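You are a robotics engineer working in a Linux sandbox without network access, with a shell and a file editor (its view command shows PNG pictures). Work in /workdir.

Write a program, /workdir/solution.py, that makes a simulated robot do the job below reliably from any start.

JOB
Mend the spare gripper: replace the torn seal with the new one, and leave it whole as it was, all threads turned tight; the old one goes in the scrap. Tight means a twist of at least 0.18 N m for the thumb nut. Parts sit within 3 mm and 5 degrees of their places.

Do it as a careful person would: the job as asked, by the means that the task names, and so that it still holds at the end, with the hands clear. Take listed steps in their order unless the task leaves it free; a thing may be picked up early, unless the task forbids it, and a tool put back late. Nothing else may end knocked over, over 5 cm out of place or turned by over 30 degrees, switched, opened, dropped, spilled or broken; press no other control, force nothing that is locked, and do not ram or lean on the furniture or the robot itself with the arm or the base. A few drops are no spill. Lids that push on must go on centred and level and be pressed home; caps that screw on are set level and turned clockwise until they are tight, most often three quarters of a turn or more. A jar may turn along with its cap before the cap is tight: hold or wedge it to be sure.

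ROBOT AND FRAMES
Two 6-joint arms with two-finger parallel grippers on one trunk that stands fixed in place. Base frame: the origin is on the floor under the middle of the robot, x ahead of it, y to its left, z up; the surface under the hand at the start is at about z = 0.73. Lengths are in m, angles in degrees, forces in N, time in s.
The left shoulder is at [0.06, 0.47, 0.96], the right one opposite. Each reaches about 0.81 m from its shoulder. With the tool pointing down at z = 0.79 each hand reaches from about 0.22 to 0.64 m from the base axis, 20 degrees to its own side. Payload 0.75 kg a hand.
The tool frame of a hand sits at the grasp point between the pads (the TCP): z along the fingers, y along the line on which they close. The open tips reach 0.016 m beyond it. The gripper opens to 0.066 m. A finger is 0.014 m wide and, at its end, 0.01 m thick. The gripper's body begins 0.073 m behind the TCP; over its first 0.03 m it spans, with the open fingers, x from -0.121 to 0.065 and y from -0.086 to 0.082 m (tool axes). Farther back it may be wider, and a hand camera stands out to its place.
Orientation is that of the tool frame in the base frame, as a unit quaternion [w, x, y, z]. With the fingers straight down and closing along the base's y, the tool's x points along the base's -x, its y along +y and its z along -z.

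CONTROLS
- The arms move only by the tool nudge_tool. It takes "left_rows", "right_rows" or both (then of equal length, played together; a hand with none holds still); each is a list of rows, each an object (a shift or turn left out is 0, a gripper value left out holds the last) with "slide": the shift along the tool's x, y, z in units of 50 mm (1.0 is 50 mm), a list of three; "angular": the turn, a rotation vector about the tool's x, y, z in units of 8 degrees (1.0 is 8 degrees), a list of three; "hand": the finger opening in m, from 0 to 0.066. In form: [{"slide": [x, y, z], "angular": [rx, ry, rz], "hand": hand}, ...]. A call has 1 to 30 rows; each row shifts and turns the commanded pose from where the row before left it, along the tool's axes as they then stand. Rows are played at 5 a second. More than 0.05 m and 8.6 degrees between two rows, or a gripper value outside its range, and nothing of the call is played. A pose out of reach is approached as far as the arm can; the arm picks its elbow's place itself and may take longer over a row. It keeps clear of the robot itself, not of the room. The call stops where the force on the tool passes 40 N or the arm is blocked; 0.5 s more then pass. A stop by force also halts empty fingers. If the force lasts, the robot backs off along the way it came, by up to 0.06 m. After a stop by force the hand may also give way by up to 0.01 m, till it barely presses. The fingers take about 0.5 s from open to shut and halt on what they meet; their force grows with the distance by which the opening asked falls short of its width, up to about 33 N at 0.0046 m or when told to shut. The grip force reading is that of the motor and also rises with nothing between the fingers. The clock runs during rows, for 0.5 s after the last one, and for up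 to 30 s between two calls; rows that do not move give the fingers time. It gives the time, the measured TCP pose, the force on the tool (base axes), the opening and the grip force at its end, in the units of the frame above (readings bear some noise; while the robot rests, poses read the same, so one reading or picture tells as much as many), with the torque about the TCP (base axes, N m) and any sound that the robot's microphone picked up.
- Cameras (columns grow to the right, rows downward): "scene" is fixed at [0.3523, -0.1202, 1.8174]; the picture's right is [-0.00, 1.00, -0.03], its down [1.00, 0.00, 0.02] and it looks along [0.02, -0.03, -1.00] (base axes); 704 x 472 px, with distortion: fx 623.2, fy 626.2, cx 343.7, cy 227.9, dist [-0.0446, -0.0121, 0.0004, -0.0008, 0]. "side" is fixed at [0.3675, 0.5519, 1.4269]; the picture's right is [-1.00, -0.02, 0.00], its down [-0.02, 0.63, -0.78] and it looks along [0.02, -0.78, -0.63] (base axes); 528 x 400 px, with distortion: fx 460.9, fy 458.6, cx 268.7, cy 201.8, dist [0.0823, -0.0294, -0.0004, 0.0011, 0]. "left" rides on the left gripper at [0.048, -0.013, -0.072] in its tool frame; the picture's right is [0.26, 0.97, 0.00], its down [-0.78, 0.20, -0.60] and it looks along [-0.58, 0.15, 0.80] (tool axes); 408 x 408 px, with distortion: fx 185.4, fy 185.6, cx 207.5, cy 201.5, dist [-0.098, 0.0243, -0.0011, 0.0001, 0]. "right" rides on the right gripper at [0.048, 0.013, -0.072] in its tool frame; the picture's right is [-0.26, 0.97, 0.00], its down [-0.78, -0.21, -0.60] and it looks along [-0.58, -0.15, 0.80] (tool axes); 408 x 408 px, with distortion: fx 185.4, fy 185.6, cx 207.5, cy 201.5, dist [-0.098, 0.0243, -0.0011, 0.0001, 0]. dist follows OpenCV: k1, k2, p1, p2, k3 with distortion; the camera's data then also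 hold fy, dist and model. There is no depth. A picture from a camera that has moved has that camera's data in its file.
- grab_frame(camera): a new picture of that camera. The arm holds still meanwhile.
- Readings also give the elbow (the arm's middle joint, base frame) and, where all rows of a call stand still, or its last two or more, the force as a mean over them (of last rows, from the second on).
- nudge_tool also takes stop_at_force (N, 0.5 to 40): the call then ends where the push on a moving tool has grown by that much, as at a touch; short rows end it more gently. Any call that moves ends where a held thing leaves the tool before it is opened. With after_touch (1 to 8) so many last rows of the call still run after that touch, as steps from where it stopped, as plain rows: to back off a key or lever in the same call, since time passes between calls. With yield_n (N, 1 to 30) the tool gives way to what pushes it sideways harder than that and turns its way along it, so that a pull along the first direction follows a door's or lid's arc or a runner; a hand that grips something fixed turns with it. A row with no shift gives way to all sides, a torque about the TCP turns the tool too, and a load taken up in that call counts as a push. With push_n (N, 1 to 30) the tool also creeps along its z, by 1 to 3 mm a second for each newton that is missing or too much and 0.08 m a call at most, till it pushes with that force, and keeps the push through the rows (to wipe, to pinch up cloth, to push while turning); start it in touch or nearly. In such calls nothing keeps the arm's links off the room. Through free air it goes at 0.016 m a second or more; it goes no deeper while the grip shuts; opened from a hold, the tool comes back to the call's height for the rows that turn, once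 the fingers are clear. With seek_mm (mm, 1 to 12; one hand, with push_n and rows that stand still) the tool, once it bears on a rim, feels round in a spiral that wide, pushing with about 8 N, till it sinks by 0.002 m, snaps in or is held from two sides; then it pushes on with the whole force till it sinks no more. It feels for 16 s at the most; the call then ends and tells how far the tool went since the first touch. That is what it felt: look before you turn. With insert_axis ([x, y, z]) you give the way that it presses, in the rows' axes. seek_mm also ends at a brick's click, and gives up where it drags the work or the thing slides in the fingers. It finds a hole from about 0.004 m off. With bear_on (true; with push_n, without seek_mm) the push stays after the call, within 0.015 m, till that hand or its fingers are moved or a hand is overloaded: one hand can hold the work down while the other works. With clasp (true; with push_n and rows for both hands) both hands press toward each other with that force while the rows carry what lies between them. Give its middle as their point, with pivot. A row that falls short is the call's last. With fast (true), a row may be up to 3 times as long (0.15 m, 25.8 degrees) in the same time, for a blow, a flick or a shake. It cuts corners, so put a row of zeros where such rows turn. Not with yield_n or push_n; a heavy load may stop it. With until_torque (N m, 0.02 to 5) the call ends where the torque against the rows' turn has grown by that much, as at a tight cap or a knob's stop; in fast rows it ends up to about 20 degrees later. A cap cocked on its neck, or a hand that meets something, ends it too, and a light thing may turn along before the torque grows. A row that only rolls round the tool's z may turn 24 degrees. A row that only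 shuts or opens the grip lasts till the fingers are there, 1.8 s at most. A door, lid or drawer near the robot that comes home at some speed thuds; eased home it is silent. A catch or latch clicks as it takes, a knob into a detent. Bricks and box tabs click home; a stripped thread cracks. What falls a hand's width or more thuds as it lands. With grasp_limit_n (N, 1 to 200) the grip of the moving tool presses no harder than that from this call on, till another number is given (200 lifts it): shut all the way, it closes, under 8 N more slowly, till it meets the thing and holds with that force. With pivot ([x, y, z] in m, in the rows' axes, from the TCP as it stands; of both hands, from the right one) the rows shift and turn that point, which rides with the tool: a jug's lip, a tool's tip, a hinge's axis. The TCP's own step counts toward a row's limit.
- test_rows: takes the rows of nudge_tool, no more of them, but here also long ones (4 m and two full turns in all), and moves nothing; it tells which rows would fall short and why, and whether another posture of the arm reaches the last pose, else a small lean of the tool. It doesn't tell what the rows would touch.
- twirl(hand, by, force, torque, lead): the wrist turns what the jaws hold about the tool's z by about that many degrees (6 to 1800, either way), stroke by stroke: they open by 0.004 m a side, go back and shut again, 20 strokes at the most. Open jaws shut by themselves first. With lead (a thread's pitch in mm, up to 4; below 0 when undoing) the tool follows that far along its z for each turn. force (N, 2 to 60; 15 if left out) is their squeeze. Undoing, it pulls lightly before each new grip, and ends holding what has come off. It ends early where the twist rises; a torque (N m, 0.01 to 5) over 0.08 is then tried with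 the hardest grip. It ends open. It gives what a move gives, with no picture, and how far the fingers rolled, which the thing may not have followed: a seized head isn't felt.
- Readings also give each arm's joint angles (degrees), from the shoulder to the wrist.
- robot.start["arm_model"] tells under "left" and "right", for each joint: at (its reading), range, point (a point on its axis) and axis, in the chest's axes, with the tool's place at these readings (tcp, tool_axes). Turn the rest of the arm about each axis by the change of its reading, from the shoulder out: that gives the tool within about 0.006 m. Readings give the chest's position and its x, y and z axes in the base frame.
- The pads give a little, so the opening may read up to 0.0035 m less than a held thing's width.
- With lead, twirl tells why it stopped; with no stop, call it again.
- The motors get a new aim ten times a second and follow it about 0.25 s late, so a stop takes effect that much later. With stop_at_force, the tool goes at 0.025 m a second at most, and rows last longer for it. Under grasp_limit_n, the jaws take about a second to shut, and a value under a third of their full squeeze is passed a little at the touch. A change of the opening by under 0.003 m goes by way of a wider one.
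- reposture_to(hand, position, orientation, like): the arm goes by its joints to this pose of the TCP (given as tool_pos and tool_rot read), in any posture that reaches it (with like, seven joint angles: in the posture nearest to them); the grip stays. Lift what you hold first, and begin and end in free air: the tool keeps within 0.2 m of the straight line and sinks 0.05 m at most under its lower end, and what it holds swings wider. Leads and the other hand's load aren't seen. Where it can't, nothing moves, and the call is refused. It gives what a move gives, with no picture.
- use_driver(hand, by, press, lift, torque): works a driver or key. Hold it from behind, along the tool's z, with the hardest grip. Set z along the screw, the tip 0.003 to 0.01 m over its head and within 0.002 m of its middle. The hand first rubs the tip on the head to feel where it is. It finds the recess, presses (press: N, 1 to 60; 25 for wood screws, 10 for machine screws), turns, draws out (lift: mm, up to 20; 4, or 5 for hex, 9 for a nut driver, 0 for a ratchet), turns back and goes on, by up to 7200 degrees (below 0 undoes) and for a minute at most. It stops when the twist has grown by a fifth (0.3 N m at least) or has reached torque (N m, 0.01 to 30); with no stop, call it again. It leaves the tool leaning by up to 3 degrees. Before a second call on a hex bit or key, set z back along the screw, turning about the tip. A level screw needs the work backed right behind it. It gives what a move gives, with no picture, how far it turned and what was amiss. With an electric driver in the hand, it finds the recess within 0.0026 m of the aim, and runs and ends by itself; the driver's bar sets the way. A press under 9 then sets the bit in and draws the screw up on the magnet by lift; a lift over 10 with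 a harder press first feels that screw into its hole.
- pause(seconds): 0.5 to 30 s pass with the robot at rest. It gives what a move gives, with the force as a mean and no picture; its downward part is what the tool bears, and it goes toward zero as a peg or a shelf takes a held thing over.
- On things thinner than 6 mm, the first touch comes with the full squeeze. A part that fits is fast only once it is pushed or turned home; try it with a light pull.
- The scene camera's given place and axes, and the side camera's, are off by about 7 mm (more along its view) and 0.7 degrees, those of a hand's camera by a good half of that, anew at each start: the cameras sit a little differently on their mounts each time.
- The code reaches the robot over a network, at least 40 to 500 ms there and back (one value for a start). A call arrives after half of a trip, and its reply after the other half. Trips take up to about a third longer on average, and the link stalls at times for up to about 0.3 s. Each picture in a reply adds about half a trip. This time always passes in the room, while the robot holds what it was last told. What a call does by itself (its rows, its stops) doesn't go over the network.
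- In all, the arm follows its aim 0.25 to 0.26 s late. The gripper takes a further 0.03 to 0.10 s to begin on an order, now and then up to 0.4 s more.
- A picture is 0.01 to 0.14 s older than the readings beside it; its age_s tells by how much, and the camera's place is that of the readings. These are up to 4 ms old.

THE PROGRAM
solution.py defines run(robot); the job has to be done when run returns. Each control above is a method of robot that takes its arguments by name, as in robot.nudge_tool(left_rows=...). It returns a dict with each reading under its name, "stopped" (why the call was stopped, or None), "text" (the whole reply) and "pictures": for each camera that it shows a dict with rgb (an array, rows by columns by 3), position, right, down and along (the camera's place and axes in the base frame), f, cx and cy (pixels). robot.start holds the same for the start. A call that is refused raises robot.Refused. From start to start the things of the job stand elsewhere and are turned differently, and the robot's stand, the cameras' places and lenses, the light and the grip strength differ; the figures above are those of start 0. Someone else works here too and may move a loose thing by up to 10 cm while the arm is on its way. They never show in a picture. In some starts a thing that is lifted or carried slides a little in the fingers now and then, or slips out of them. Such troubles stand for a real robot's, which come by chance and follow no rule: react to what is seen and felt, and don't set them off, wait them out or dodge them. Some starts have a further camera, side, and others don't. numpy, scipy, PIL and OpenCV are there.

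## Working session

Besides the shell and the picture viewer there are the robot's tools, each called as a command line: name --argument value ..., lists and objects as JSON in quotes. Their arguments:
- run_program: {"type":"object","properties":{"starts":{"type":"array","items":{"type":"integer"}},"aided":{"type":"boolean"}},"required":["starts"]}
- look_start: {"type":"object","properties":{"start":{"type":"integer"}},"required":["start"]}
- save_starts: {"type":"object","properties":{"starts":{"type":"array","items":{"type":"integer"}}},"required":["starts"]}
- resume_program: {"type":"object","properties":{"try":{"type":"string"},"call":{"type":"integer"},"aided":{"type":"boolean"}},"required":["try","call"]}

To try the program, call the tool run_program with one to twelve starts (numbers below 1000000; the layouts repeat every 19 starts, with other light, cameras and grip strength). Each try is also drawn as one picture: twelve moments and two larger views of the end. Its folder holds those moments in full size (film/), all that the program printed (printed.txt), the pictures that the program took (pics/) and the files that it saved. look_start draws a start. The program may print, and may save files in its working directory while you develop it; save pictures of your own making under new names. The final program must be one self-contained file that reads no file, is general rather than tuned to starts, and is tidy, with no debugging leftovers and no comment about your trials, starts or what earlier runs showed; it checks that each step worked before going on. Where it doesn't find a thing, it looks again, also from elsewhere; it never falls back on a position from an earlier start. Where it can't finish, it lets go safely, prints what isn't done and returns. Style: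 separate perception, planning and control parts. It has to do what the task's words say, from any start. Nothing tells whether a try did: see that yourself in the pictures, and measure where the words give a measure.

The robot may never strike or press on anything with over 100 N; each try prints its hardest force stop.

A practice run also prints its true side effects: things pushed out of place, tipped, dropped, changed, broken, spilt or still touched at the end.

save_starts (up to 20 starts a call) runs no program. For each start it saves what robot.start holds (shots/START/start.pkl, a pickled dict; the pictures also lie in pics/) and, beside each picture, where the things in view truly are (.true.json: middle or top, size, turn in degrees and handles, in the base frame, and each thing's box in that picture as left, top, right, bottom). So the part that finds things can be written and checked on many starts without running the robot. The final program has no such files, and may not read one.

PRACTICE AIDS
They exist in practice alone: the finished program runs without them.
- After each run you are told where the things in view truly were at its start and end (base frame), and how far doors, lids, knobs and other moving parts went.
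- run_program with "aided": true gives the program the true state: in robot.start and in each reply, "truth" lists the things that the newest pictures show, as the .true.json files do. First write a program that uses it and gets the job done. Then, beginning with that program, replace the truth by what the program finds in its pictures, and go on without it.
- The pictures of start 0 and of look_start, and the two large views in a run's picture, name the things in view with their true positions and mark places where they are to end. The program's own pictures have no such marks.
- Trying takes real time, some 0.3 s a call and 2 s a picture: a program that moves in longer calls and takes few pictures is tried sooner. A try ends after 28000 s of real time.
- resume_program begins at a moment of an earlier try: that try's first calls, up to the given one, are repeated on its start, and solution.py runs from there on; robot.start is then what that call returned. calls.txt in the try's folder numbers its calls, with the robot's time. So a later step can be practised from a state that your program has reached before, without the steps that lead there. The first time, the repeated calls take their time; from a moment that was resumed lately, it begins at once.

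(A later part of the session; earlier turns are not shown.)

```bash
cd /workdir && ls && wc -l src/*.py && cat runs/005*/printed.txt | head -200
```

```text
__pycache__
build.sh
dev.py
devlog.py
exp1.py
kin_dev.py
model_dev.py
mont.py
pics
runs
shots
solution.py
src
start0
t1.py
t2.py
t3.py
t4.py
tmp
   93 src/a_geometry.py
  319 src/b_vision.py
   83 src/c_models.py
   91 src/d_calibration.py
   62 src/e_kinematics.py
  130 src/g_arm.py
  778 total
look [   0.5   -1.8   -1.5 |  -2.3   2.9   5.7] match 0.78 n 784
look [  -0.1    0.2   -0.1 |  -0.2  -0.1  -0.0] match 0.91 n 623
[ 1.74  0.2  -0.06 -3.76 -0.58 -3.54]
look [   0.1    1.4    0.2 |  -0.0  -0.1  -0.0] match 0.85 n 568
True
look [  -0.2   -0.1   -0.1 |   0.0  -0.1  -0.1] match 0.82 n 511
True
at finger [   0.0   20.8  179.0 |  -0.1   0.1  89.6] F [ 2.1  2.  -1.4] M [0.04, -0.03, 0.0] w 0.0441 0.0 None {'time': 18.0}
shut [   0.1   20.6  179.1 |  -0.1   0.2  89.8] F [1.1 0.3 0.1] M [0.05, -0.04, -0.01] w 0.019 32.9 None {'time': 19.8}
look [  -0.1    0.0    0.1 |  -0.0   0.0  -0.0] match 0.85 n 432
pull 1 [  -0.0   20.2  179.2 |  -0.0   0.4  90.1] F [ 3.4  2.7 -0.1] M [0.1, -0.2, 0.01] w 0.019 32.7 None {'time': 21.0, 'heard': 'pop'}
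pull 2 [   0.4   20.1  183.6 |  -0.0   0.6  90.0] F [ 1.3  2.2 -4.9] M [0.13, -0.23, -0.02] w 0.019 32.9 None {'time': 21.8}
pull 3 [   0.3   20.4  188.2 |   0.1   0.7  89.9] F [ 3.1  2.  -4.7] M [0.14, -0.22, -0.01] w 0.019 32.6 None {'time': 22.6}
pull 4 [   0.5   20.1  191.5 |  -0.0   1.0  89.8] F [ 3.8  3.1 -4.9] M [0.17, -0.26, -0.02] w 0.019 33.3 None {'time': 23.5}
pull 5 [  -0.8   19.2  199.0 |   0.1   1.6  89.8] F [ 1.1  0.8 -2.7] M [0.1, -0.1, -0.05] w 0.019 32.9 None {'time': 24.3}
pull 6 [  -0.6   20.5  204.7 |   0.1   1.5  89.9] F [ 1.1  0.6 -3.7] M [0.1, -0.05, -0.01] w 0.019 32.9 None {'time': 25.1}
pull 7 [  -0.9   19.6  209.5 |   0.1   1.7  89.8] F [ 1.7 -0.2 -4.3] M [0.1, -0.07, 0.0] w 0.019 33.0 None {'time': 26.0}
look [   0.2   -0.0    0.3 |  -0.1  -0.0   0.0] match 0.84 n 338
   true gripper finger [0.412, -0.108, 0.932] -90.0 1 [0.892, 0.971]
   true gripper finger [0.414, -0.153, 0.901] 90.0 0 [0.862, 0.94]
look [   0.5   -0.0    0.1 |  -0.1   0.0   0.0] match 0.88 n 399
down [-100.0 -199.6   46.2 |   0.0  -0.1   0.3] F [-1.6 -1.6  5.3] M [-0.08, 0.23, 0.0] w 0.019 33.2 None {'time': 41.8}
   true gripper finger [0.316, -0.33, 0.769] -180.0 0 [0.73, 0.808]
   true gripper finger [0.414, -0.153, 0.901] 90.0 0 [0.862, 0.94]
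look [  -0.8    1.2    0.1 |   0.2  -0.1  -0.0] match 0.90 n 497
True
look [   0.2    0.0    0.2 |   0.0  -0.0   0.0] match 0.84 n 454
True
at finger [  -0.5  -21.8  180.6 |  -0.5  -0.0 -90.3] F [-2.  -0.7  0. ] M [-0.08, 0.03, 0.01] w 0.0438 0.1 None {'time': 64.5}
shut [  -0.3  -21.3  180.5 |  -0.5  -0.2 -90.1] F [-2.1 -1.  -0.8] M [-0.04, 0.09, 0.0] w 0.019 33.1 None {'time': 66.4, 'heard': 'pop'}
look [   0.0    0.1   -0.0 |   0.1  -0.1  -0.1] match 0.86 n 396
pull 1 [  -0.3  -21.3  181.7 |  -0.4  -0.0 -90.2] F [ 0.1  0.5 -1.4] M [-0.08, 0.03, 0.0] w 0.019 33.6 None {'time': 67.6}
pull 2 [  -0.2  -21.4  184.0 |  -0.7  -0.1 -90.1] F [ 0.1  0.5 -2.4] M [0.06, -0.12, -0.01] w 0.019 33.3 None {'time': 68.4}
pull 3 [   0.1  -21.8  188.0 |  -0.9  -0.1 -90.1] F [ 0.7  1.3 -3. ] M [0.06, -0.1, 0.0] w 0.019 33.1 None {'time': 69.2}
pull 4 [  -0.6  -21.9  193.9 |  -0.9   0.1 -90.3] F [ 0.8  1.4 -4. ] M [0.09, -0.1, 0.03] w 0.019 32.6 None {'time': 70.0}
pull 5 [  -0.2  -22.3  200.7 |  -0.9   0.0 -90.3] F [ 1.   0.7 -3.5] M [0.1, -0.13, 0.0] w 0.019 33.1 None {'time': 70.9}
pull 6 [  -0.4  -22.3  206.7 |  -0.9   0.0 -90.3] F [ 0.9  0.5 -2.7] M [0.07, -0.11, -0.02] w 0.019 33.1 None {'time': 71.7}
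pull 7 [   0.1  -22.3  212.9 |  -0.9   0.0 -90.2] F [ 0.8  1.1 -3.2] M [0.11, -0.08, 0.01] w 0.019 33.1 None {'time': 72.5}
look [   0.1   -0.1    0.4 |  -0.1  -0.0  -0.0] match 0.91 n 261
   true gripper finger [0.316, -0.33, 0.769] -180.0 0 [0.73, 0.808]
   true gripper finger [0.415, -0.153, 0.934] 90.0 1 [0.895, 0.973]
look [  -0.0    0.3   -0.2 |  -0.0  -0.0   0.0] match 0.93 n 337
down [ -97.4 -288.7   50.9 |   0.1  -0.7   0.1] F [-5.8 -0.8 21. ] M [0.04, 0.36, -0.01] w 0.019 33.1 None {'time': 86.9}
   true gripper finger [0.316, -0.33, 0.769] -180.0 0 [0.73, 0.808]
   true gripper finger [0.317, -0.42, 0.769] -180.0 0 [0.73, 0.808]
look [  -0.3    0.7   -0.7 |  -0.0  -0.2   0.0] match 0.84 n 487
look [  -0.2    0.5   -0.1 |   0.0  -0.2  -0.0] match 0.88 n 477
at nut [   0.7  -62.8  150.5 |   0.0  -0.0  89.6] F [ 1.7  1.5 -0.8] M [-0.11, 0.08, 0.05] w 0.0441 0.0 None {'time': 105.0}
shut [   0.5  -62.9  150.6 |   0.2   0.1  89.6] F [-1.5 -1.3  0.3] M [0.26, -0.13, -0.04] w 0.0239 33.2 None {'time': 106.7}
look [  -0.0    0.1   -0.1 |   0.0  -0.1  -0.0] match 0.89 n 424
time: 145.3
left_tool_pos: [0.2979, 0.3023, 1.053]
left_tool_rot: [0.001, 0.001, 1.0, -0.009]
left_wrist_force: [0.1, 0.3, 0.1]
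left_moment: [-0.01, 0.0, 0.0]
left_gripper_width: 0.0662
left_finger_force: 0.0
left_joint angles: [34.7, -13.3, 0.0, 105.8, 0.8, 86.9, 34.4]
left_elbow: [0.0528, 0.4756, 1.2662]
right_tool_pos: [0.4166, -0.1918, 0.8956]
right_tool_rot: [-0.023, 0.002, 0.999, 0.025]
right_wrist_force: [-0.3, -0.6, 0.5]
right_moment: [0.16, -0.11, -0.04]
right_gripper_width: 0.0659
right_finger_force: 0.5
right_joint angles: [36.2, 24.0, 0.0, 88.5, 4.2, 68.0, 34.8]
right_elbow: [0.2015, -0.3648, 1.2092]
chest position: [0.0, -0.0001, 0.9601]
chest axes: [[1.0, 0.0, 0.0], [0.0, 1.0, 0.0], [0.0, 0.0, 1.0]]
stopped: the force on the tool changed by as much as was asked; the commanded pose is now the measured one
fingers rolled: -100.0
strokes: 2
twirled [   3.4  -59.8  163.6 |   0.2   0.2   7.0] F [-0.3 -0.6  0.5] M [0.16, -0.11, -0.04] w 0.0659 0.5 the force on the tool changed by as much as was asked; the commanded pose is now the measured one {'time': 145.3, 'fingers rolled': -100.0, 'strokes': 2}
look [  -0.3    0.2   -0.5 |   0.0   0.0  -0.0] match 0.86 n 448
   true thumb nut [0.414, -0.067, 0.869] -90.0 0 [0.861, 0.877]
   true thumb nut [0.414, -0.193, 0.869] 9.0 0 [0.861, 0.877]
```

```bash
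cd /workdir && cat src/a_geometry.py src/b_vision.py
```

```text
import numpy as np
import cv2
from scipy.spatial import ConvexHull
from scipy.spatial.transform import Rotation

MM = 1e-3
DEG = np.pi / 180


# ----------------------------------------------------------------------------
# Rigid transforms
# ----------------------------------------------------------------------------

def pose(position=(0, 0, 0), rotation=None):
    T = np.eye(4)
    T[:3, 3] = position
    if rotation is not None:
        T[:3, :3] = rotation
    return T


def rot(vector):
    return cv2.Rodrigues(np.array(vector, float))[0]


def rotvec(R):
    return Rotation.from_matrix(R).as_rotvec()


def shift(x=0.0, y=0.0, z=0.0):
    return pose((x, y, z))


def turn(x=0.0, y=0.0, z=0.0):
    return pose(rotation=rot((x, y, z)))


def inv(T):
    return pose(-T[:3, :3].T @ T[:3, 3], T[:3, :3].T)


def apply(T, points):
    return np.asarray(points) @ T[:3, :3].T + T[:3, 3]


def step(twist):
    """The transform that shifts by twist[:3] and turns by twist[3:]."""
    return pose(twist[:3], rot(twist[3:]))


def gap(A, B):
    """The twist, in A's own axes, that leads from A to B."""
    D = inv(A) @ B
    return np.r_[D[:3, 3], rotvec(D[:3, :3])]


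def skew(v):
    return np.array([[0, -v[2], v[1]], [v[2], 0, -v[0]], [-v[1], v[0], 0]])


def adjoint(T):
    """Maps a twist given in frame T to the frame that T is given in."""
    R = T[:3, :3]
    return np.block([[R, skew(T[:3, 3]) @ R], [np.zeros((3, 3)), R]])


def unit(v):
    v = np.asarray(v, float)
    return v / (np.linalg.norm(v, axis=-1, keepdims=True) + 1e-12)


def wrap(angle, period=2 * np.pi):
    return (angle + period / 2) % period - period / 2


def yaw_of(T):
    return np.arctan2(T[1, 0] - T[0, 1], T[0, 0] + T[1, 1])


def tilt_of(T):
    return np.arccos(np.clip(T[2, 2], -1, 1))


def upright(position, yaw=0.0):
    return pose(position, rot((0, 0, yaw)))


def spread(shift_mm, turn_deg):
    """A diagonal pose covariance from standard deviations."""
    return np.diag(np.r_[np.broadcast_to(shift_mm, 3) * MM, np.broadcast_to(turn_deg, 3) * DEG] ** 2)


FLIP = turn(y=np.pi)


# ----------------------------------------------------------------------------
# Perception: pictures, shapes and the edge fit
# ----------------------------------------------------------------------------

class Picture:
    """One camera picture with its lens and the pose that was reported for it."""

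    def __init__(self, data):
        self.rgb = np.ascontiguousarray(data["rgb"][:, :, :3], np.uint8)
        self.height, self.width = self.rgb.shape[:2]
        self.K = np.array([[data["f"], 0, data["cx"]], [0, data.get("fy", data["f"]), data["cy"]], [0, 0, 1.0]])
        self.dist = np.array(data.get("dist", np.zeros(5)), float)
        axes = np.array([data["right"], data["down"], data["along"]], float).T
        self.reported = pose(data["position"], Rotation.from_matrix(axes).as_matrix())
        self.lab = self._balanced_lab()
        smooth = cv2.GaussianBlur(self.lab, (0, 0), 0.6)
        self.dx = cv2.Scharr(smooth, cv2.CV_32F, 1, 0, scale=1 / 32)
        self.dy = cv2.Scharr(smooth, cv2.CV_32F, 0, 1, scale=1 / 32)

    def _balanced_lab(self):
        """Lab colours, scaled so that the bench and the walls come out a fixed neutral grey."""
        rgb = self.rgb.astype(np.float32) / 255
        flat = rgb[::3, ::3].reshape(-1, 3)
        top, low = flat.max(1), flat.min(1)
        plain = (top - low < 0.33 * top) & (top < 0.98) & (top > 0.45 * np.percentile(top, 90))
        grey = np.median(flat[plain] if plain.sum() > 50 else flat, 0) + 1e-3
        self.balanced = rgb * (0.62 / grey).astype(np.float32)
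        return cv2.cvtColor(np.clip(self.balanced, 0, 1), cv2.COLOR_RGB2Lab)

    def project(self, points):
        """Pixels of points given in the camera's frame."""
        z = np.maximum(points[..., 2], 1e-4)
        x, y = np.clip(points[..., 0] / z, -3, 3), np.clip(points[..., 1] / z, -3, 3)
        k1, k2, p1, p2, k3 = self.dist
        r2 = x * x + y * y
        bounded = np.minimum(r2, 2.0 * (self.width / self.K[0, 0]) ** 2 / 3)
        radial = 1 + bounded * (k1 + bounded * (k2 + bounded * k3))
        u = x * radial + 2 * p1 * x * y + p2 * (r2 + 2 * x * x)
        v = y * radial + 2 * p2 * x * y + p1 * (r2 + 2 * y * y)
        return np.stack([u * self.K[0, 0] + self.K[0, 2], v * self.K[1, 1] + self.K[1, 2]], -1)

    def rays(self, pixels):
        """Directions (z = 1) in the camera's frame through the given pixels."""
        pixels = np.asarray(pixels, float).reshape(-1, 1, 2)
        stop = (cv2.TERM_CRITERIA_COUNT, 20, 0)
        xy = cv2.undistortPointsIter(pixels, self.K, self.dist, None, None, stop)[:, 0]
        return np.c_[xy, np.ones(len(xy))]

    def inside(self, pixels, border=2):
        u, v = pixels[..., 0], pixels[..., 1]
        return (u > border) & (v > border) & (u < self.width - 1 - border) & (v < self.height - 1 - border)

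    @staticmethod
    def sample(image, pixels):
        grid = np.atleast_3d(pixels.T).T.astype(np.float32) if pixels.ndim == 2 else pixels.astype(np.float32)
        values = cv2.remap(image, grid[..., 0], grid[..., 1], cv2.INTER_LINEAR, borderMode=cv2.BORDER_REPLICATE)
        return values[0] if pixels.ndim == 2 else values


# What an edge looks like: the direction, in Lab, in which the inside differs from the outside.
ANY = (0.0, 0.0, 0.0)
DARK = (-1.0, 0.0, 0.0)
LIGHT = (1.0, 0.0, 0.0)
YELLOW = (0.0, 0.1, 1.0)
BLUE = (0.0, 0.0, -1.0)
NAVY = (-0.7, 0.0, -0.7)
RED = (0.0, 1.0, 0.3)


class Shape:
    """Edge samples of a rigid thing, and the convex solids with which it hides others."""

    FIELDS = ("point", "tangent", "face", "wall", "outward", "look", "outline_only", "crease_only", "weight")

    def __init__(self):
        self.samples = {name: [] for name in self.FIELDS}
        self.solids = []
        self.corners = []

    def add(self, point, tangent, face, wall, outward=None, look=ANY, only=None, weight=1.0):
        """Edge points between two faces; `outward` leads away from the side that `look` describes."""
        count = len(point)
        outward = wall if outward is None else outward
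        for name, value in zip(self.FIELDS[:6], (point, unit(tangent), unit(face), unit(wall), unit(outward), look)):
            self.samples[name].append(np.broadcast_to(np.asarray(value, float), (count, 3)))
        for name, value in zip(self.FIELDS[6:], (only == "outline", only == "crease", weight)):
            self.samples[name].append(np.full(count, value))

    def line(self, a, b, face, wall, pitch=2.5 * MM, **options):
        a, b = np.asarray(a, float), np.asarray(b, float)
        count = max(2, round(float(np.linalg.norm(b - a)) / pitch))
        t = (np.arange(count)[:, None] + 1) / (count + 1)
        self.add(a + t * (b - a), b - a, face, wall, **options)

    def circle(self, centre, radius, up, hole=False, count=32, **options):
        angle = (np.arange(count) + 0.5) * 2 * np.pi / count
        radial = np.c_[np.cos(angle), np.sin(angle), np.zeros(count)]
        wall = -radial if hole else radial
        face = np.array([0, 0, up])
        self.add(np.asarray(centre) + radius * radial, np.cross([0, 0, 1], radial), face,
                 face if hole else wall, outward=-wall if hole else None, **options)

    def opening(self, centre, half_x, half_y, **options):
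        """The rim of a rectangular hole in a face that looks up."""
        signs = np.array([[1, 1, 0], [-1, 1, 0], [-1, -1, 0], [1, -1, 0]])
        corner = np.asarray(centre) + signs * [half_x, half_y, 0]
        for k in range(4):
            outward = signs[k] + signs[(k + 1) % 4]
            self.line(corner[k], corner[(k + 1) % 4], (0, 0, 1), (0, 0, 1), outward=outward, **options)

    def solid(self, corners):
        corners = np.asarray(corners, float)
        self.solids.append(np.unique(np.round(ConvexHull(corners).equations, 7), axis=0))
        self.corners.append(corners)

    def block(self, low, high, z0, z1, top=None, edges="tsb", hides=True, **options):
        """A box, or with `top` a tapered one; `edges` picks its top, side and bottom edges."""
        def ring(lo, hi, z):
            return np.array([[hi[0], hi[1], z], [lo[0], hi[1], z], [lo[0], lo[1], z], [hi[0], lo[1], z]])
        under, over = ring(low, high, z0), ring(*(top or (low, high)), z1)
        walls = [np.cross(under[(k + 1) % 4] - under[k], over[k] - under[k]) for k in range(4)]
        for k in range(4):
            following = (k + 1) % 4
            if "t" in edges:
                self.line(over[k], over[following], (0, 0, 1), walls[k], **options)
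            if "b" in edges:
                self.line(under[k], under[following], (0, 0, -1), walls[k], **options)
            if "s" in edges:
                self.line(under[k], over[k], walls[k - 1], walls[k], **options)
        if hides:
            self.solid(np.r_[under, over])

    def cylinder(self, centre, radius, z0, z1):
        angle = np.arange(12) * np.pi / 6
        ring = np.asarray(centre) + radius * np.c_[np.cos(angle), np.sin(angle)]
        self.solid(np.r_[np.c_[ring, np.full(12, z0)], np.c_[ring, np.full(12, z1)]])

    def include(self, other, T=np.eye(4), edges=True):
        if edges:
            for name in self.FIELDS:
                value = getattr(other, name)
                if name == "point":
                    value = apply(T, value)
                elif name in ("tangent", "face", "wall", "outward"):
                    value = value @ T[:3, :3].T
                self.samples[name].append(value)
        for corners in other.corners:
            self.solid(apply(T, corners))
        return self

    def done(self):
        for name, parts in self.samples.items():
            setattr(self, name, np.concatenate(parts) if parts else np.zeros((0, 3)))
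        return self

    def hides(self, eye, points, margin=0.0):
        """Which of the points cannot be seen from the eye; all in the shape's frame."""
        hidden = np.zeros(len(points), bool)
        for planes in self.solids:
            start = planes[:, :3] @ eye + planes[:, 3] - margin
            rate = (points - eye) @ planes[:, :3].T
            with np.errstate(divide="ignore", invalid="ignore"):
                crossing = -start / rate
            enter = np.where(rate < 0, crossing, 0).max(1)
            leave = np.where(rate >= 0, crossing, 1).min(1)
            hidden |= np.maximum(enter, 0) < np.minimum(leave, 1)
        return hidden


class Outline:
    """The visible edge samples of a shape at pose T in the camera's frame, and how they move with it."""

    def __init__(self, picture, shape, T, blockers=(), spacing=1.5):
        eye = inv(T)[:3, 3]
        sight = unit(eye - shape.point)
        front_face = np.sum(sight * shape.face, 1) > 0
        front_wall = np.sum(sight * shape.wall, 1) > 0
        keep = front_face | front_wall
        keep &= ~(shape.outline_only & front_face & front_wall)
        keep &= ~(shape.crease_only & (front_face != front_wall))
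        seen = apply(T, shape.point)
        pixel = picture.project(seen)
        keep &= picture.inside(pixel, 3) & (seen[:, 2] > 0.01)
        index = np.flatnonzero(keep)
        index = index[~shape.hides(eye, shape.point[index], -0.15 * MM)]
        for blocker, place, margin in blockers:
            back = inv(place)
            index = index[~blocker.hides(back[:3, 3], apply(back, seen[index]), margin)]
        R, point = T[:3, :3], shape.point[index]
        seen, pixel = seen[index], pixel[index]
        lens = np.stack([(picture.project(seen + 1e-5 * axis) - pixel) / 1e-5 for axis in R.T], -1)

        def flow(direction):
            return np.einsum("nij,nj->ni", lens, direction[index])

        along = flow(shape.tangent)
        normal = unit(along[:, ::-1] * [1, -1])
        outline = (front_face != front_wall)[index, None]
        away = np.where(outline, flow(shape.face + shape.wall), flow(shape.outward))
        normal *= np.where(np.sum(normal * away, 1) < 0, -1, 1)[:, None]
        pull = np.einsum("ni,nij->nj", normal, lens)
        self.index, self.pixel, self.normal = index, pixel, normal
        self.jacobian = np.c_[pull, np.cross(point, pull)]
        self.look = shape.look[index]
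        self.weight = shape.weight[index] * np.clip(np.linalg.norm(along, axis=1) * 2.5 * MM / spacing, 0.1, 1)


class EdgeEvidence:
    """Colour steps found across each sample of an outline, within `reach` pixels."""

    PITCH = 0.5
    FAINT, CLEAR = 0.8, 3.0

    def __init__(self, picture, outline, reach):
        self.outline = outline
        self.offset = np.arange(-reach, reach + 0.01, self.PITCH)
        normal = outline.normal[:, None]
        tangent = normal[..., ::-1] * [1, -1]
        grid = outline.pixel[:, None] + self.offset[None, :, None] * normal
        dx = sum(picture.sample(picture.dx, grid + side * tangent) for side in (-0.7, 0.7)) / 2
        dy = sum(picture.sample(picture.dy, grid + side * tangent) for side in (-0.7, 0.7)) / 2
        across = dx * normal[..., :1] + dy * normal[..., 1:]
        lengthwise = dx * tangent[..., :1] + dy * tangent[..., 1:]
        look = outline.look[:, None]
        free = ~outline.look.any(1)[:, None]
        strength = np.where(free, np.linalg.norm(across, axis=2), -np.sum(across * look, 2))
        askew = np.where(free, np.linalg.norm(lengthwise, axis=2), np.abs(np.sum(lengthwise * look, 2)))
        before, here, after = strength[:, :-2], strength[:, 1:-1], strength[:, 2:]
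        peak = (here > before) & (here >= after) & (here > self.FAINT)
        straight = np.clip(2 - 3.5 * askew[:, 1:-1] / np.maximum(here, 1e-6), 0, 1)
        excess = np.maximum(here - self.FAINT, 0)
        quality = np.where(peak, straight * excess / (excess + self.CLEAR), 0)
        where = self.offset[1:-1] + self.PITCH * 0.5 * (before - after) / np.minimum(before - 2 * here + after, -1e-9)
        best = np.argsort(-quality, 1)[:, :max(3, int(reach // 2) + 2)]
        self.quality = np.take_along_axis(quality, best, 1)
        self.where = np.where(self.quality > 0, np.take_along_axis(where, best, 1), 1e3)

    def support(self, moved, sigma):
        """Support from each candidate step when the samples have moved so many pixels."""
        return self.quality * np.exp(-0.5 * ((self.where - moved[..., None]) / sigma) ** 2)

    def score(self, moved, sigma):
        return np.log1p(self.support(moved, sigma).max(-1) / 0.15) @ self.outline.weight

    def equations(self, moved, sigma):
        """Weights and aims (pixels) of the samples for one step of the robust fit."""
        support = self.support(moved, sigma)
        share = support / (support.sum(1, keepdims=True) + 0.1)
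        total = share.sum(1)
        return total * self.outline.weight, (share * self.where).sum(1) / np.maximum(total, 1e-9)


class Fit:
    """A shape's pose in the camera's frame, its covariance and how well the picture bears it out."""

    def __init__(self, T, covariance, information=np.zeros((6, 6)), match=0.0, count=0.0, score=0.0):
        self.T, self.covariance, self.information = T, covariance, information
        self.match, self.count, self.score = match, count, score


EDGE_NOISE = 0.9


def settle_edges(evidence, twist, prior_twist, prior_information, sigmas):
    """Robust least squares on linearised edges; returns the twist and the edges' information."""
    J = evidence.outline.jacobian
    for sigma in sigmas:
        weight, aim = evidence.equations(J @ twist, sigma)
        weight = weight / max(EDGE_NOISE, sigma) ** 2
        information = J.T @ (J * weight[:, None])
        twist = np.linalg.solve(information + prior_information,
                                J.T @ (weight * aim) + prior_information @ prior_twist)
    return twist, information


def polish(picture, shape, T, prior, prior_information, blockers, rounds=2):
    """Draws the shape onto the nearest edges."""
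    for _ in range(rounds):
        outline = Outline(picture, shape, T, blockers)
        if len(outline.index) < 6:
            return None
        evidence = EdgeEvidence(picture, outline, 3.5)
        twist, information = settle_edges(evidence, np.zeros(6), gap(T, prior), prior_information, (1.0, 0.8, 0.6, 0.6))
        T = T @ step(twist)
    moved = outline.jacobian @ twist
    off = gap(prior, T)
    count = outline.weight.sum()
    match = (evidence.support(moved, 0.8).max(1) > 0.12) @ outline.weight / count
    score = 0.5 * (evidence.score(moved, 0.7) - 0.35 * count) - 0.5 * off @ prior_information @ off
    return Fit(T, np.linalg.inv(information + prior_information), information, match, count, score)


def fit_shape(picture, shape, prior, covariance, blockers=(), tries=4):
    """The most likely pose of a shape near a prior one, both in the camera's frame; None if out of sight."""
    outline = Outline(picture, shape, prior, blockers)
    if len(outline.index) < 6:
        return None
    J = outline.jacobian
    prior_information = np.linalg.inv(covariance)
    doubt = np.percentile(np.sqrt(np.einsum("ni,ij,nj->n", J, covariance, J)), 80)
    evidence = EdgeEvidence(picture, outline, float(np.clip(np.ceil(2.5 * doubt + 2), 4, 16)))
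    normal = np.random.default_rng(0).standard_normal((300, 6))
    normal[0] = 0
    twists = normal @ np.linalg.cholesky(covariance).T
    coarse = float(np.clip(0.4 * doubt, 1.0, 2.5))
    ranking = np.argsort(-(0.5 * evidence.score(twists @ J.T, coarse) - 0.25 * np.sum(normal ** 2, 1)))
    found = []
    for k in [0, *ranking[:3 * tries]]:
        twist, _ = settle_edges(evidence, twists[k], np.zeros(6), prior_information, np.geomspace(coarse, 0.7, 6))
        found.append((0.5 * evidence.score(J @ twist, 0.8) - 0.5 * twist @ prior_information @ twist, twist))
    distinct = []
    for _, twist in sorted(found, key=lambda entry: -entry[0]):
        if all(np.abs(J @ (twist - other)).max() > 1.0 for other in distinct):
            distinct.append(twist)
    fits = [polish(picture, shape, prior @ step(twist), prior, prior_information, blockers)
            for twist in distinct[:tries]]
    return max((fit for fit in fits if fit), key=lambda fit: fit.score, default=None)
```

```bash
cd /workdir && cat src/c_models.py src/d_calibration.py src/e_kinematics.py src/g_arm.py
```

```text
# ----------------------------------------------------------------------------
# Perception: what the things look like
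# ----------------------------------------------------------------------------
# Every thing has its frame in the middle of its underside, with its length along y.

BODY_TOP, SEAL_THICK, PLATE_THICK = 112 * MM, 10 * MM, 9 * MM
PLATE_TOP = BODY_TOP + SEAL_THICK + PLATE_THICK
STUD_Y, STUD_RADIUS, STUD_TOP = 63 * MM, 2.5 * MM, 145 * MM
POST_Y, POST_HALF, POST_TOP = 24.2 * MM, 6 * MM, 150 * MM
NUT_RADIUS, NUT_HIGH, NUT_COLLAR = 12.5 * MM, 16 * MM, 4 * MM
FINGER_SOCKET, FINGER_HIGH = 26.2 * MM, 78.5 * MM
BLOCK_HIGH = 14 * MM
TIP_REACH = 16 * MM
OPEN = 0.066


def mm(*values):
    return np.array(values, float) * MM


def jaws_shape(width):
    """The robot's own fingers in the tool's frame, with the edges that the hand's camera sees."""
    shape = Shape()
    for side in (1, -1):
        def at(x, y, z):
            return mm(x, side * y, z) + (0, side * width / 2, 0)
        near, far, inner, back = at(8.6, 0, 15.6), at(-1.7, 0, 15.6), at(-23.1, 5.75, -45), at(14.3, 14.6, -15)
        facing = (0.5, 0, -1)
        shape.line(near, far, facing, facing, outward=(0, -side, 0), look=DARK, pitch=1 * MM)
        shape.line(far, inner, facing, facing, outward=(0, -side, 0), look=DARK, pitch=1.5 * MM)
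        shape.line(near, back, facing, facing, outward=(1, 0, 0), look=DARK, pitch=1.5 * MM)
        shape.solid([near, far, inner, at(-28, 7, -60), at(18, 24, -33), at(20, 7, -60), at(22, 36, -50),
                     at(-20, 36, -50), at(22, 30, -68), at(-28, 30, -68)])
    return shape.done()


def finger_shape():
    shape = Shape()
    shape.block(mm(-12.9, -12), mm(12.9, 12), 0, FINGER_SOCKET)
    shape.block(mm(-10, -12.2), mm(10, 7.8), FINGER_SOCKET, FINGER_HIGH, top=(mm(-10, -12.2), mm(10, -4.2)), edges="ts")
    shape.block(mm(-8.6, -14.9), mm(8.6, -12.2), 50.2 * MM, 78.1 * MM, look=RED, only="outline", pitch=1.5 * MM)
    return shape.done()


def nut_shape():
    shape = Shape()
    shape.circle((0, 0, NUT_HIGH), NUT_RADIUS, 1, look=YELLOW, only="outline")
    shape.circle((0, 0, NUT_COLLAR), NUT_RADIUS, -1, look=YELLOW, only="outline")
    shape.circle((0, 0, NUT_HIGH), 3.1 * MM, 1, hole=True, look=NAVY, count=12)
    shape.cylinder((0, 0), NUT_RADIUS, NUT_COLLAR, NUT_HIGH)
    shape.cylinder((0, 0), 7 * MM, 0, NUT_COLLAR)
    return shape.done()


def slab_shape(half, thick, look, hole_look):
    """A cover plate or a seal, with two slots and two holes."""
    shape = Shape()
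    if look == ANY:
        shape.block(-half, half, 0, thick, edges="t")
    else:
        shape.block(-half, half, 0, thick, look=look, only="outline")
    for end in (1, -1):
        shape.opening((0, end * 26.7 * MM, thick), 7.5 * MM, 17.4 * MM, look=hole_look, pitch=1.5 * MM)
        shape.circle((0, end * STUD_Y, thick), 3.5 * MM, 1, hole=True, look=hole_look, count=12)
    return shape.done()


def stand_shape():
    """The foot and the body of the spare gripper."""
    shape = Shape()
    shape.block(mm(-50.5, -70.5), mm(50.5, 70.5), 0, 5.4 * MM, edges="tb", look=NAVY, only="outline")
    shape.block(mm(-23.2, -74), mm(23.2, 74), 52.7 * MM, BODY_TOP, only="outline")
    shape.cylinder((0, 0), 31 * MM, 5 * MM, 22 * MM)
    shape.cylinder((0, 0), 24 * MM, 22 * MM, 53 * MM)
    return shape.done()


def tray_shape():
    shape = Shape()
    shape.block(mm(-60, -105), mm(60, 105), 0, 30 * MM, edges="tb", look=RED, only="outline", pitch=4 * MM)
    return shape.done()


# ----------------------------------------------------------------------------
# Perception: where the hands truly are
# ----------------------------------------------------------------------------

class Calibration:
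    """Kalman filter over each arm's joint offsets and local error, and the place of the spare gripper."""

    BLOCK = {"left": 0, "right": 12}
    STAND = slice(24, 28)
    LOCAL = spread(1.0, 0.22)
    JITTER = spread(0.35, 0.06)

    def __init__(self, linkages, angles):
        self.linkages = linkages
        self.state = np.zeros(28)
        self.covariance = np.eye(28)
        self.anchor = {}
        for side, first in self.BLOCK.items():
            lever = linkages[side].jacobian(angles[side])[:3]
            information = np.eye(6) / (2.5 * DEG) ** 2 + lever.T @ lever / (10 * MM) ** 2
            self.covariance[first:first + 6, first:first + 6] = np.linalg.inv(information)
            self.covariance[first + 6:first + 12, first + 6:first + 12] = self.LOCAL
            self.anchor[side] = linkages[side].tool(angles[side])

    def place_stand(self, T):
        self.state[self.STAND] = *T[:3, 3], yaw_of(T)
        self.covariance[self.STAND, :] = self.covariance[:, self.STAND] = 0
        self.covariance[self.STAND, self.STAND] = np.diag([0.05, 0.05, 0.005, 10 * DEG]) ** 2

    def stand(self, state=None):
        x, y, z, yaw = (self.state if state is None else state)[self.STAND]
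        return upright((x, y, z), yaw)

    def _local(self, side, read, state):
        """The local error, which fades with the distance from where it was seen."""
        away = gap(self.anchor[side], read)
        keep = np.exp(-np.linalg.norm(away[:3]) / 0.25 - np.linalg.norm(away[3:]) / (150 * DEG))
        return keep, keep * state[self.BLOCK[side] + 6:][:6]

    def true_tool(self, side, q, state=None):
        state = self.state if state is None else state
        linkage = self.linkages[side]
        T = linkage.tool(q + state[self.BLOCK[side]:][:6])
        _, local = self._local(side, linkage.tool(q), state)
        return pose(T[:3, 3] + local[:3], rot(local[3:]) @ T[:3, :3])

    def angles_for(self, side, T):
        """The angles that the motors read when the tool truly is at T."""
        linkage, offsets = self.linkages[side], self.state[self.BLOCK[side]:][:6]
        _, local = self._local(side, linkage.tool(linkage.angles(T) - offsets), self.state)
        return linkage.angles(pose(T[:3, 3] - local[:3], rot(-local[3:]) @ T[:3, :3])) - offsets

    def move_anchor(self, side, q):
        read = self.linkages[side].tool(q)
        keep, local = self._local(side, read, self.state)
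        part = slice(self.BLOCK[side] + 6, self.BLOCK[side] + 12)
        self.state[part] = local
        self.covariance[part, :] *= keep
        self.covariance[:, part] *= keep
        self.covariance[part, part] += (1 - keep ** 2) * self.LOCAL
        self.anchor[side] = read

    def _linearise(self, side, q, mount, state):
        def seen(values):
            return inv(self.true_tool(side, q, values) @ mount) @ self.stand(values)
        T = seen(state)
        slope = np.zeros((6, 28))
        for k in [*range(self.BLOCK[side], self.BLOCK[side] + 12), *range(24, 28)]:
            slope[:, k] = gap(T, seen(state + 1e-4 * np.eye(28)[k])) / 1e-4
        carry = adjoint(inv(mount @ T))
        return T, slope, carry @ self.JITTER @ carry.T

    def expect(self, side, q, mount):
        """The spare gripper's expected pose in a hand camera's frame, and its covariance."""
        self.move_anchor(side, q)
        T, slope, jitter = self._linearise(side, q, mount, self.state)
        return T, slope @ self.covariance @ slope.T + jitter

    def update(self, side, q, mount, fit):
        self.move_anchor(side, q)
        state = self.state.copy()
        noise = np.linalg.inv(fit.information + np.linalg.inv(spread(200, 60)))
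        for _ in range(3):
            T, slope, jitter = self._linearise(side, q, mount, state)
            gain = self.covariance @ slope.T @ np.linalg.inv(slope @ self.covariance @ slope.T + jitter + noise)
            state = self.state + gain @ (gap(T, fit.T) + slope @ (state - self.state))
        self.state = state
        self.covariance -= gain @ slope @ self.covariance
        self.covariance = (self.covariance + self.covariance.T) / 2


# ----------------------------------------------------------------------------
# Planning: the arms' geometry
# ----------------------------------------------------------------------------

def about_y(angle):
    c, s = np.cos(angle), np.sin(angle)
    return np.array([[c, 0, s], [0, 1, 0], [-s, 0, c]])


def about_z(angle):
    c, s = np.cos(angle), np.sin(angle)
    return np.array([[c, -s, 0], [s, c, 0], [0, 0, 1]])


class Linkage:
    """An arm's six angles: waist, shoulder (from upright), elbow, forearm roll, wrist bend and wrist roll."""

    def __init__(self, model, chest):
        points, tcp = apply(chest, model["point"]), apply(chest, model["tcp"])
        self.shoulder = points[1]
        self.upper, self.fore, self.hand = np.linalg.norm(np.diff([*points[[1, 3, 5]], tcp], axis=0), axis=1)
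        axes = Rotation.from_matrix(chest[:3, :3] @ np.array(model["tool_axes"]).T).as_matrix()
        joints = [0, 1, 3, 4, 5, 6]
        zero = self.angles(pose(tcp, axes)) - np.array(model["at"])[joints] * DEG
        self.limits = np.array(model["range"])[joints] * DEG + (zero * [0, 1, 1, 0, 1, 0])[:, None]

    def chain(self, q):
        """The tool's pose, and a point on and the direction of each joint's axis."""
        waist = about_z(q[0])
        upper, fore = waist @ about_y(q[1]), waist @ about_y(q[1] + q[2])
        rolled = fore @ about_z(q[3])
        tool = rolled @ about_y(q[4]) @ about_z(q[5])
        elbow = self.shoulder + self.upper * upper[:, 2]
        wrist = elbow + self.fore * fore[:, 2]
        points = np.array([self.shoulder, self.shoulder, elbow, wrist, wrist, wrist])
        axes = np.array([waist[:, 2], waist[:, 1], waist[:, 1], fore[:, 2], rolled[:, 1], tool[:, 2]])
        return pose(wrist + self.hand * tool[:, 2], tool), points, axes

    def tool(self, q):
        return self.chain(q)[0]

    def jacobian(self, q, point=None):
        T, points, axes = self.chain(q)
        return np.r_[np.cross(axes, (T[:3, 3] if point is None else point) - points).T, axes.T]

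    def angles(self, T):
        """The elbow-up angles for a pose of the tool; the arm is stretched out if that lies too far."""
        x, y, z = T[:3, 3] - self.hand * T[:3, 2] - self.shoulder
        waist, out = np.arctan2(y, x), np.hypot(x, y)
        cosine = (out * out + z * z - self.upper ** 2 - self.fore ** 2) / (2 * self.upper * self.fore)
        elbow = np.arccos(np.clip(cosine, -1, 1))
        shoulder = np.arctan2(out, z) - np.arctan2(self.fore * np.sin(elbow), self.upper + self.fore * np.cos(elbow))
        R = (about_z(waist) @ about_y(shoulder + elbow)).T @ T[:3, :3]
        return np.array([waist, shoulder, elbow, np.arctan2(R[1, 2], R[0, 2]),
                         np.arccos(np.clip(R[2, 2], -1, 1)), np.arctan2(R[2, 1], -R[2, 0])])

    def room(self, q):
        """The least angle by which a posture keeps from a joint's stop, a stretched elbow or a straight wrist."""
        stops = np.minimum(q - self.limits[:, 0], self.limits[:, 1] - q).min()
        return min(stops, q[2] - 14 * DEG, q[4] - 14 * DEG, 80 * DEG - abs(q[3]))


# ----------------------------------------------------------------------------
# Control: one arm
# ----------------------------------------------------------------------------

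def reading_pose(reply, side):
    w, x, y, z = reply[side + "_tool_rot"]
    return pose(reply[side + "_tool_pos"], Rotation.from_quat([x, y, z, w]).as_matrix())


def between(A, B, part):
    return pose(A[:3, 3] + part * (B[:3, 3] - A[:3, 3]), A[:3, :3] @ rot(part * rotvec(A[:3, :3].T @ B[:3, :3])))


class View:
    """A hand camera's picture, with the arm's angles and the jaws that stand in its way."""

    def __init__(self, arm, picture):
        self.arm, self.picture = arm, picture
        self.q = arm.linkage.angles(picture.reported @ inv(arm.given_mount))
        self.jaws = jaws_shape(arm.width)

    @property
    def camera(self):
        return self.arm.calibration.true_tool(self.arm.side, self.q) @ self.arm.mount


class Arm:
    """Moves one hand to true poses in spite of its joints' offsets, sag and friction."""

    STICTION = np.array([0.2, 0.8, 0.35, 0.17, 0.22, 0.21]) * DEG

    def __init__(self, robot, side, linkage, calibration):
        self.robot, self.side, self.linkage, self.calibration = robot, side, linkage, calibration
        self.reply = robot.start
        self.command = reading_pose(self.reply, side)
        self.given_mount = inv(self.command) @ Picture(robot.start["pictures"][side]).reported
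        self.mount = self.given_mount
        self.sag = np.array([0, -0.4, 0, 0, 0, 0]) * DEG
        self.held = None

    @property
    def q(self):
        return self.linkage.angles(reading_pose(self.reply, self.side))

    @property
    def tool(self):
        return self.calibration.true_tool(self.side, self.q)

    @property
    def width(self):
        return self.reply[self.side + "_gripper_width"]

    @property
    def force(self):
        return np.array(self.reply[self.side + "_wrist_force"])

    def angles_for(self, T):
        return self.calibration.angles_for(self.side, T)

    def look(self):
        return View(self, Picture(self.robot.grab_frame(camera=self.side)["pictures"][self.side]))

    def play(self, aims, hand=None, **options):
        """Commands the angles one after another, a row each; returns why the arm stopped early, if it did."""
        rows = []
        for q in aims:
            target = self.linkage.tool(q + self.sag)
            whole = gap(self.command, target)
            parts = int(np.ceil(max(np.linalg.norm(whole[:3]) / 0.045, np.linalg.norm(whole[3:]) / (8 * DEG), 1e-6)))
            for remaining in range(parts, 0, -1):
                reached = between(self.command, target, 1 / remaining)
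                move, self.command = gap(self.command, reached), reached
                rows.append({"slide": (move[:3] / 0.05).tolist(), "angular": (move[3:] / (8 * DEG)).tolist()})
        if hand is not None:
            rows[0]["hand"] = float(hand)
        for first in range(0, len(rows), 30):
            self.reply = self.robot.nudge_tool(**{self.side + "_rows": rows[first:first + 30]}, **options)
            if self.reply["stopped"]:
                self.resume()
                return self.reply["stopped"]
        return None

    def resume(self):
        """Takes the command up again after the robot has moved or stopped the hand by itself."""
        self.command = reading_pose(self.reply, self.side)

    def follow(self, path, hand=None, **options):
        """Runs along a list of angles, leading each joint by its friction, and relaxes at the end."""
        steps = np.diff([self.q, *path], axis=0)
        lead = np.clip(steps / (0.08 * DEG), -1, 1) * self.STICTION
        return self.play([*(np.array(path) + lead), path[-1] + lead[-1], path[-1]], hand, **options)

    def line(self, start, end, pace):
        move = gap(start, end)
        count = int(np.ceil(max(np.linalg.norm(move[:3]) / pace, np.linalg.norm(move[3:]) / (7 * DEG), 1e-6)))
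        return [self.angles_for(between(start, end, (k + 1) / count)) for k in range(count)]

    def glide(self, T, pace=0.012, hand=None, **options):
        return self.follow(self.line(self.tool, T, pace), hand, **options)

    def grip(self, width, **options):
        self.reply = self.robot.nudge_tool(**{self.side + "_rows": [{"hand": float(width)}, {}, {}]}, **options)
        return self.width

    def error(self, T, point=(0, 0, 0)):
        """How far a point of the tool is from where it would be with the tool at T, and the turn that is missing."""
        now = self.tool
        return apply(T, point) - apply(now, point), rotvec(T[:3, :3] @ now[:3, :3].T)

    def settle(self, T, across=1.0 * MM, height=1.5 * MM, point=(0, 0, 0), tries=8):
        """Brings the tool to T in free air; the last millimetre sideways is done by the wrist alone."""
        for _ in range(tries):
            miss, twist = self.error(T, point)
            sideways, rough = np.linalg.norm(miss[:2]), abs(miss[2]) > height or np.linalg.norm(twist) > 1.0 * DEG
            if sideways < across and not rough:
                return True
            now = self.q
            if rough or sideways > 2 * MM:
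                change = self.angles_for(T) - now
            else:
                lever = self.linkage.jacobian(now, apply(reading_pose(self.reply, self.side), point))
                change = np.zeros(6)
                change[3:5] = np.linalg.lstsq(lever[:2, 3:5], miss[:2], rcond=None)[0]
            push = np.clip(change / (0.08 * DEG), -1, 1) * self.STICTION
            if self.play([now + change + push] * 2 + [now + change]):
                return False
            self.sag = self.sag + 0.5 * (now + change - self.q) * (np.abs(change) > 0.05 * DEG)
        return False
```

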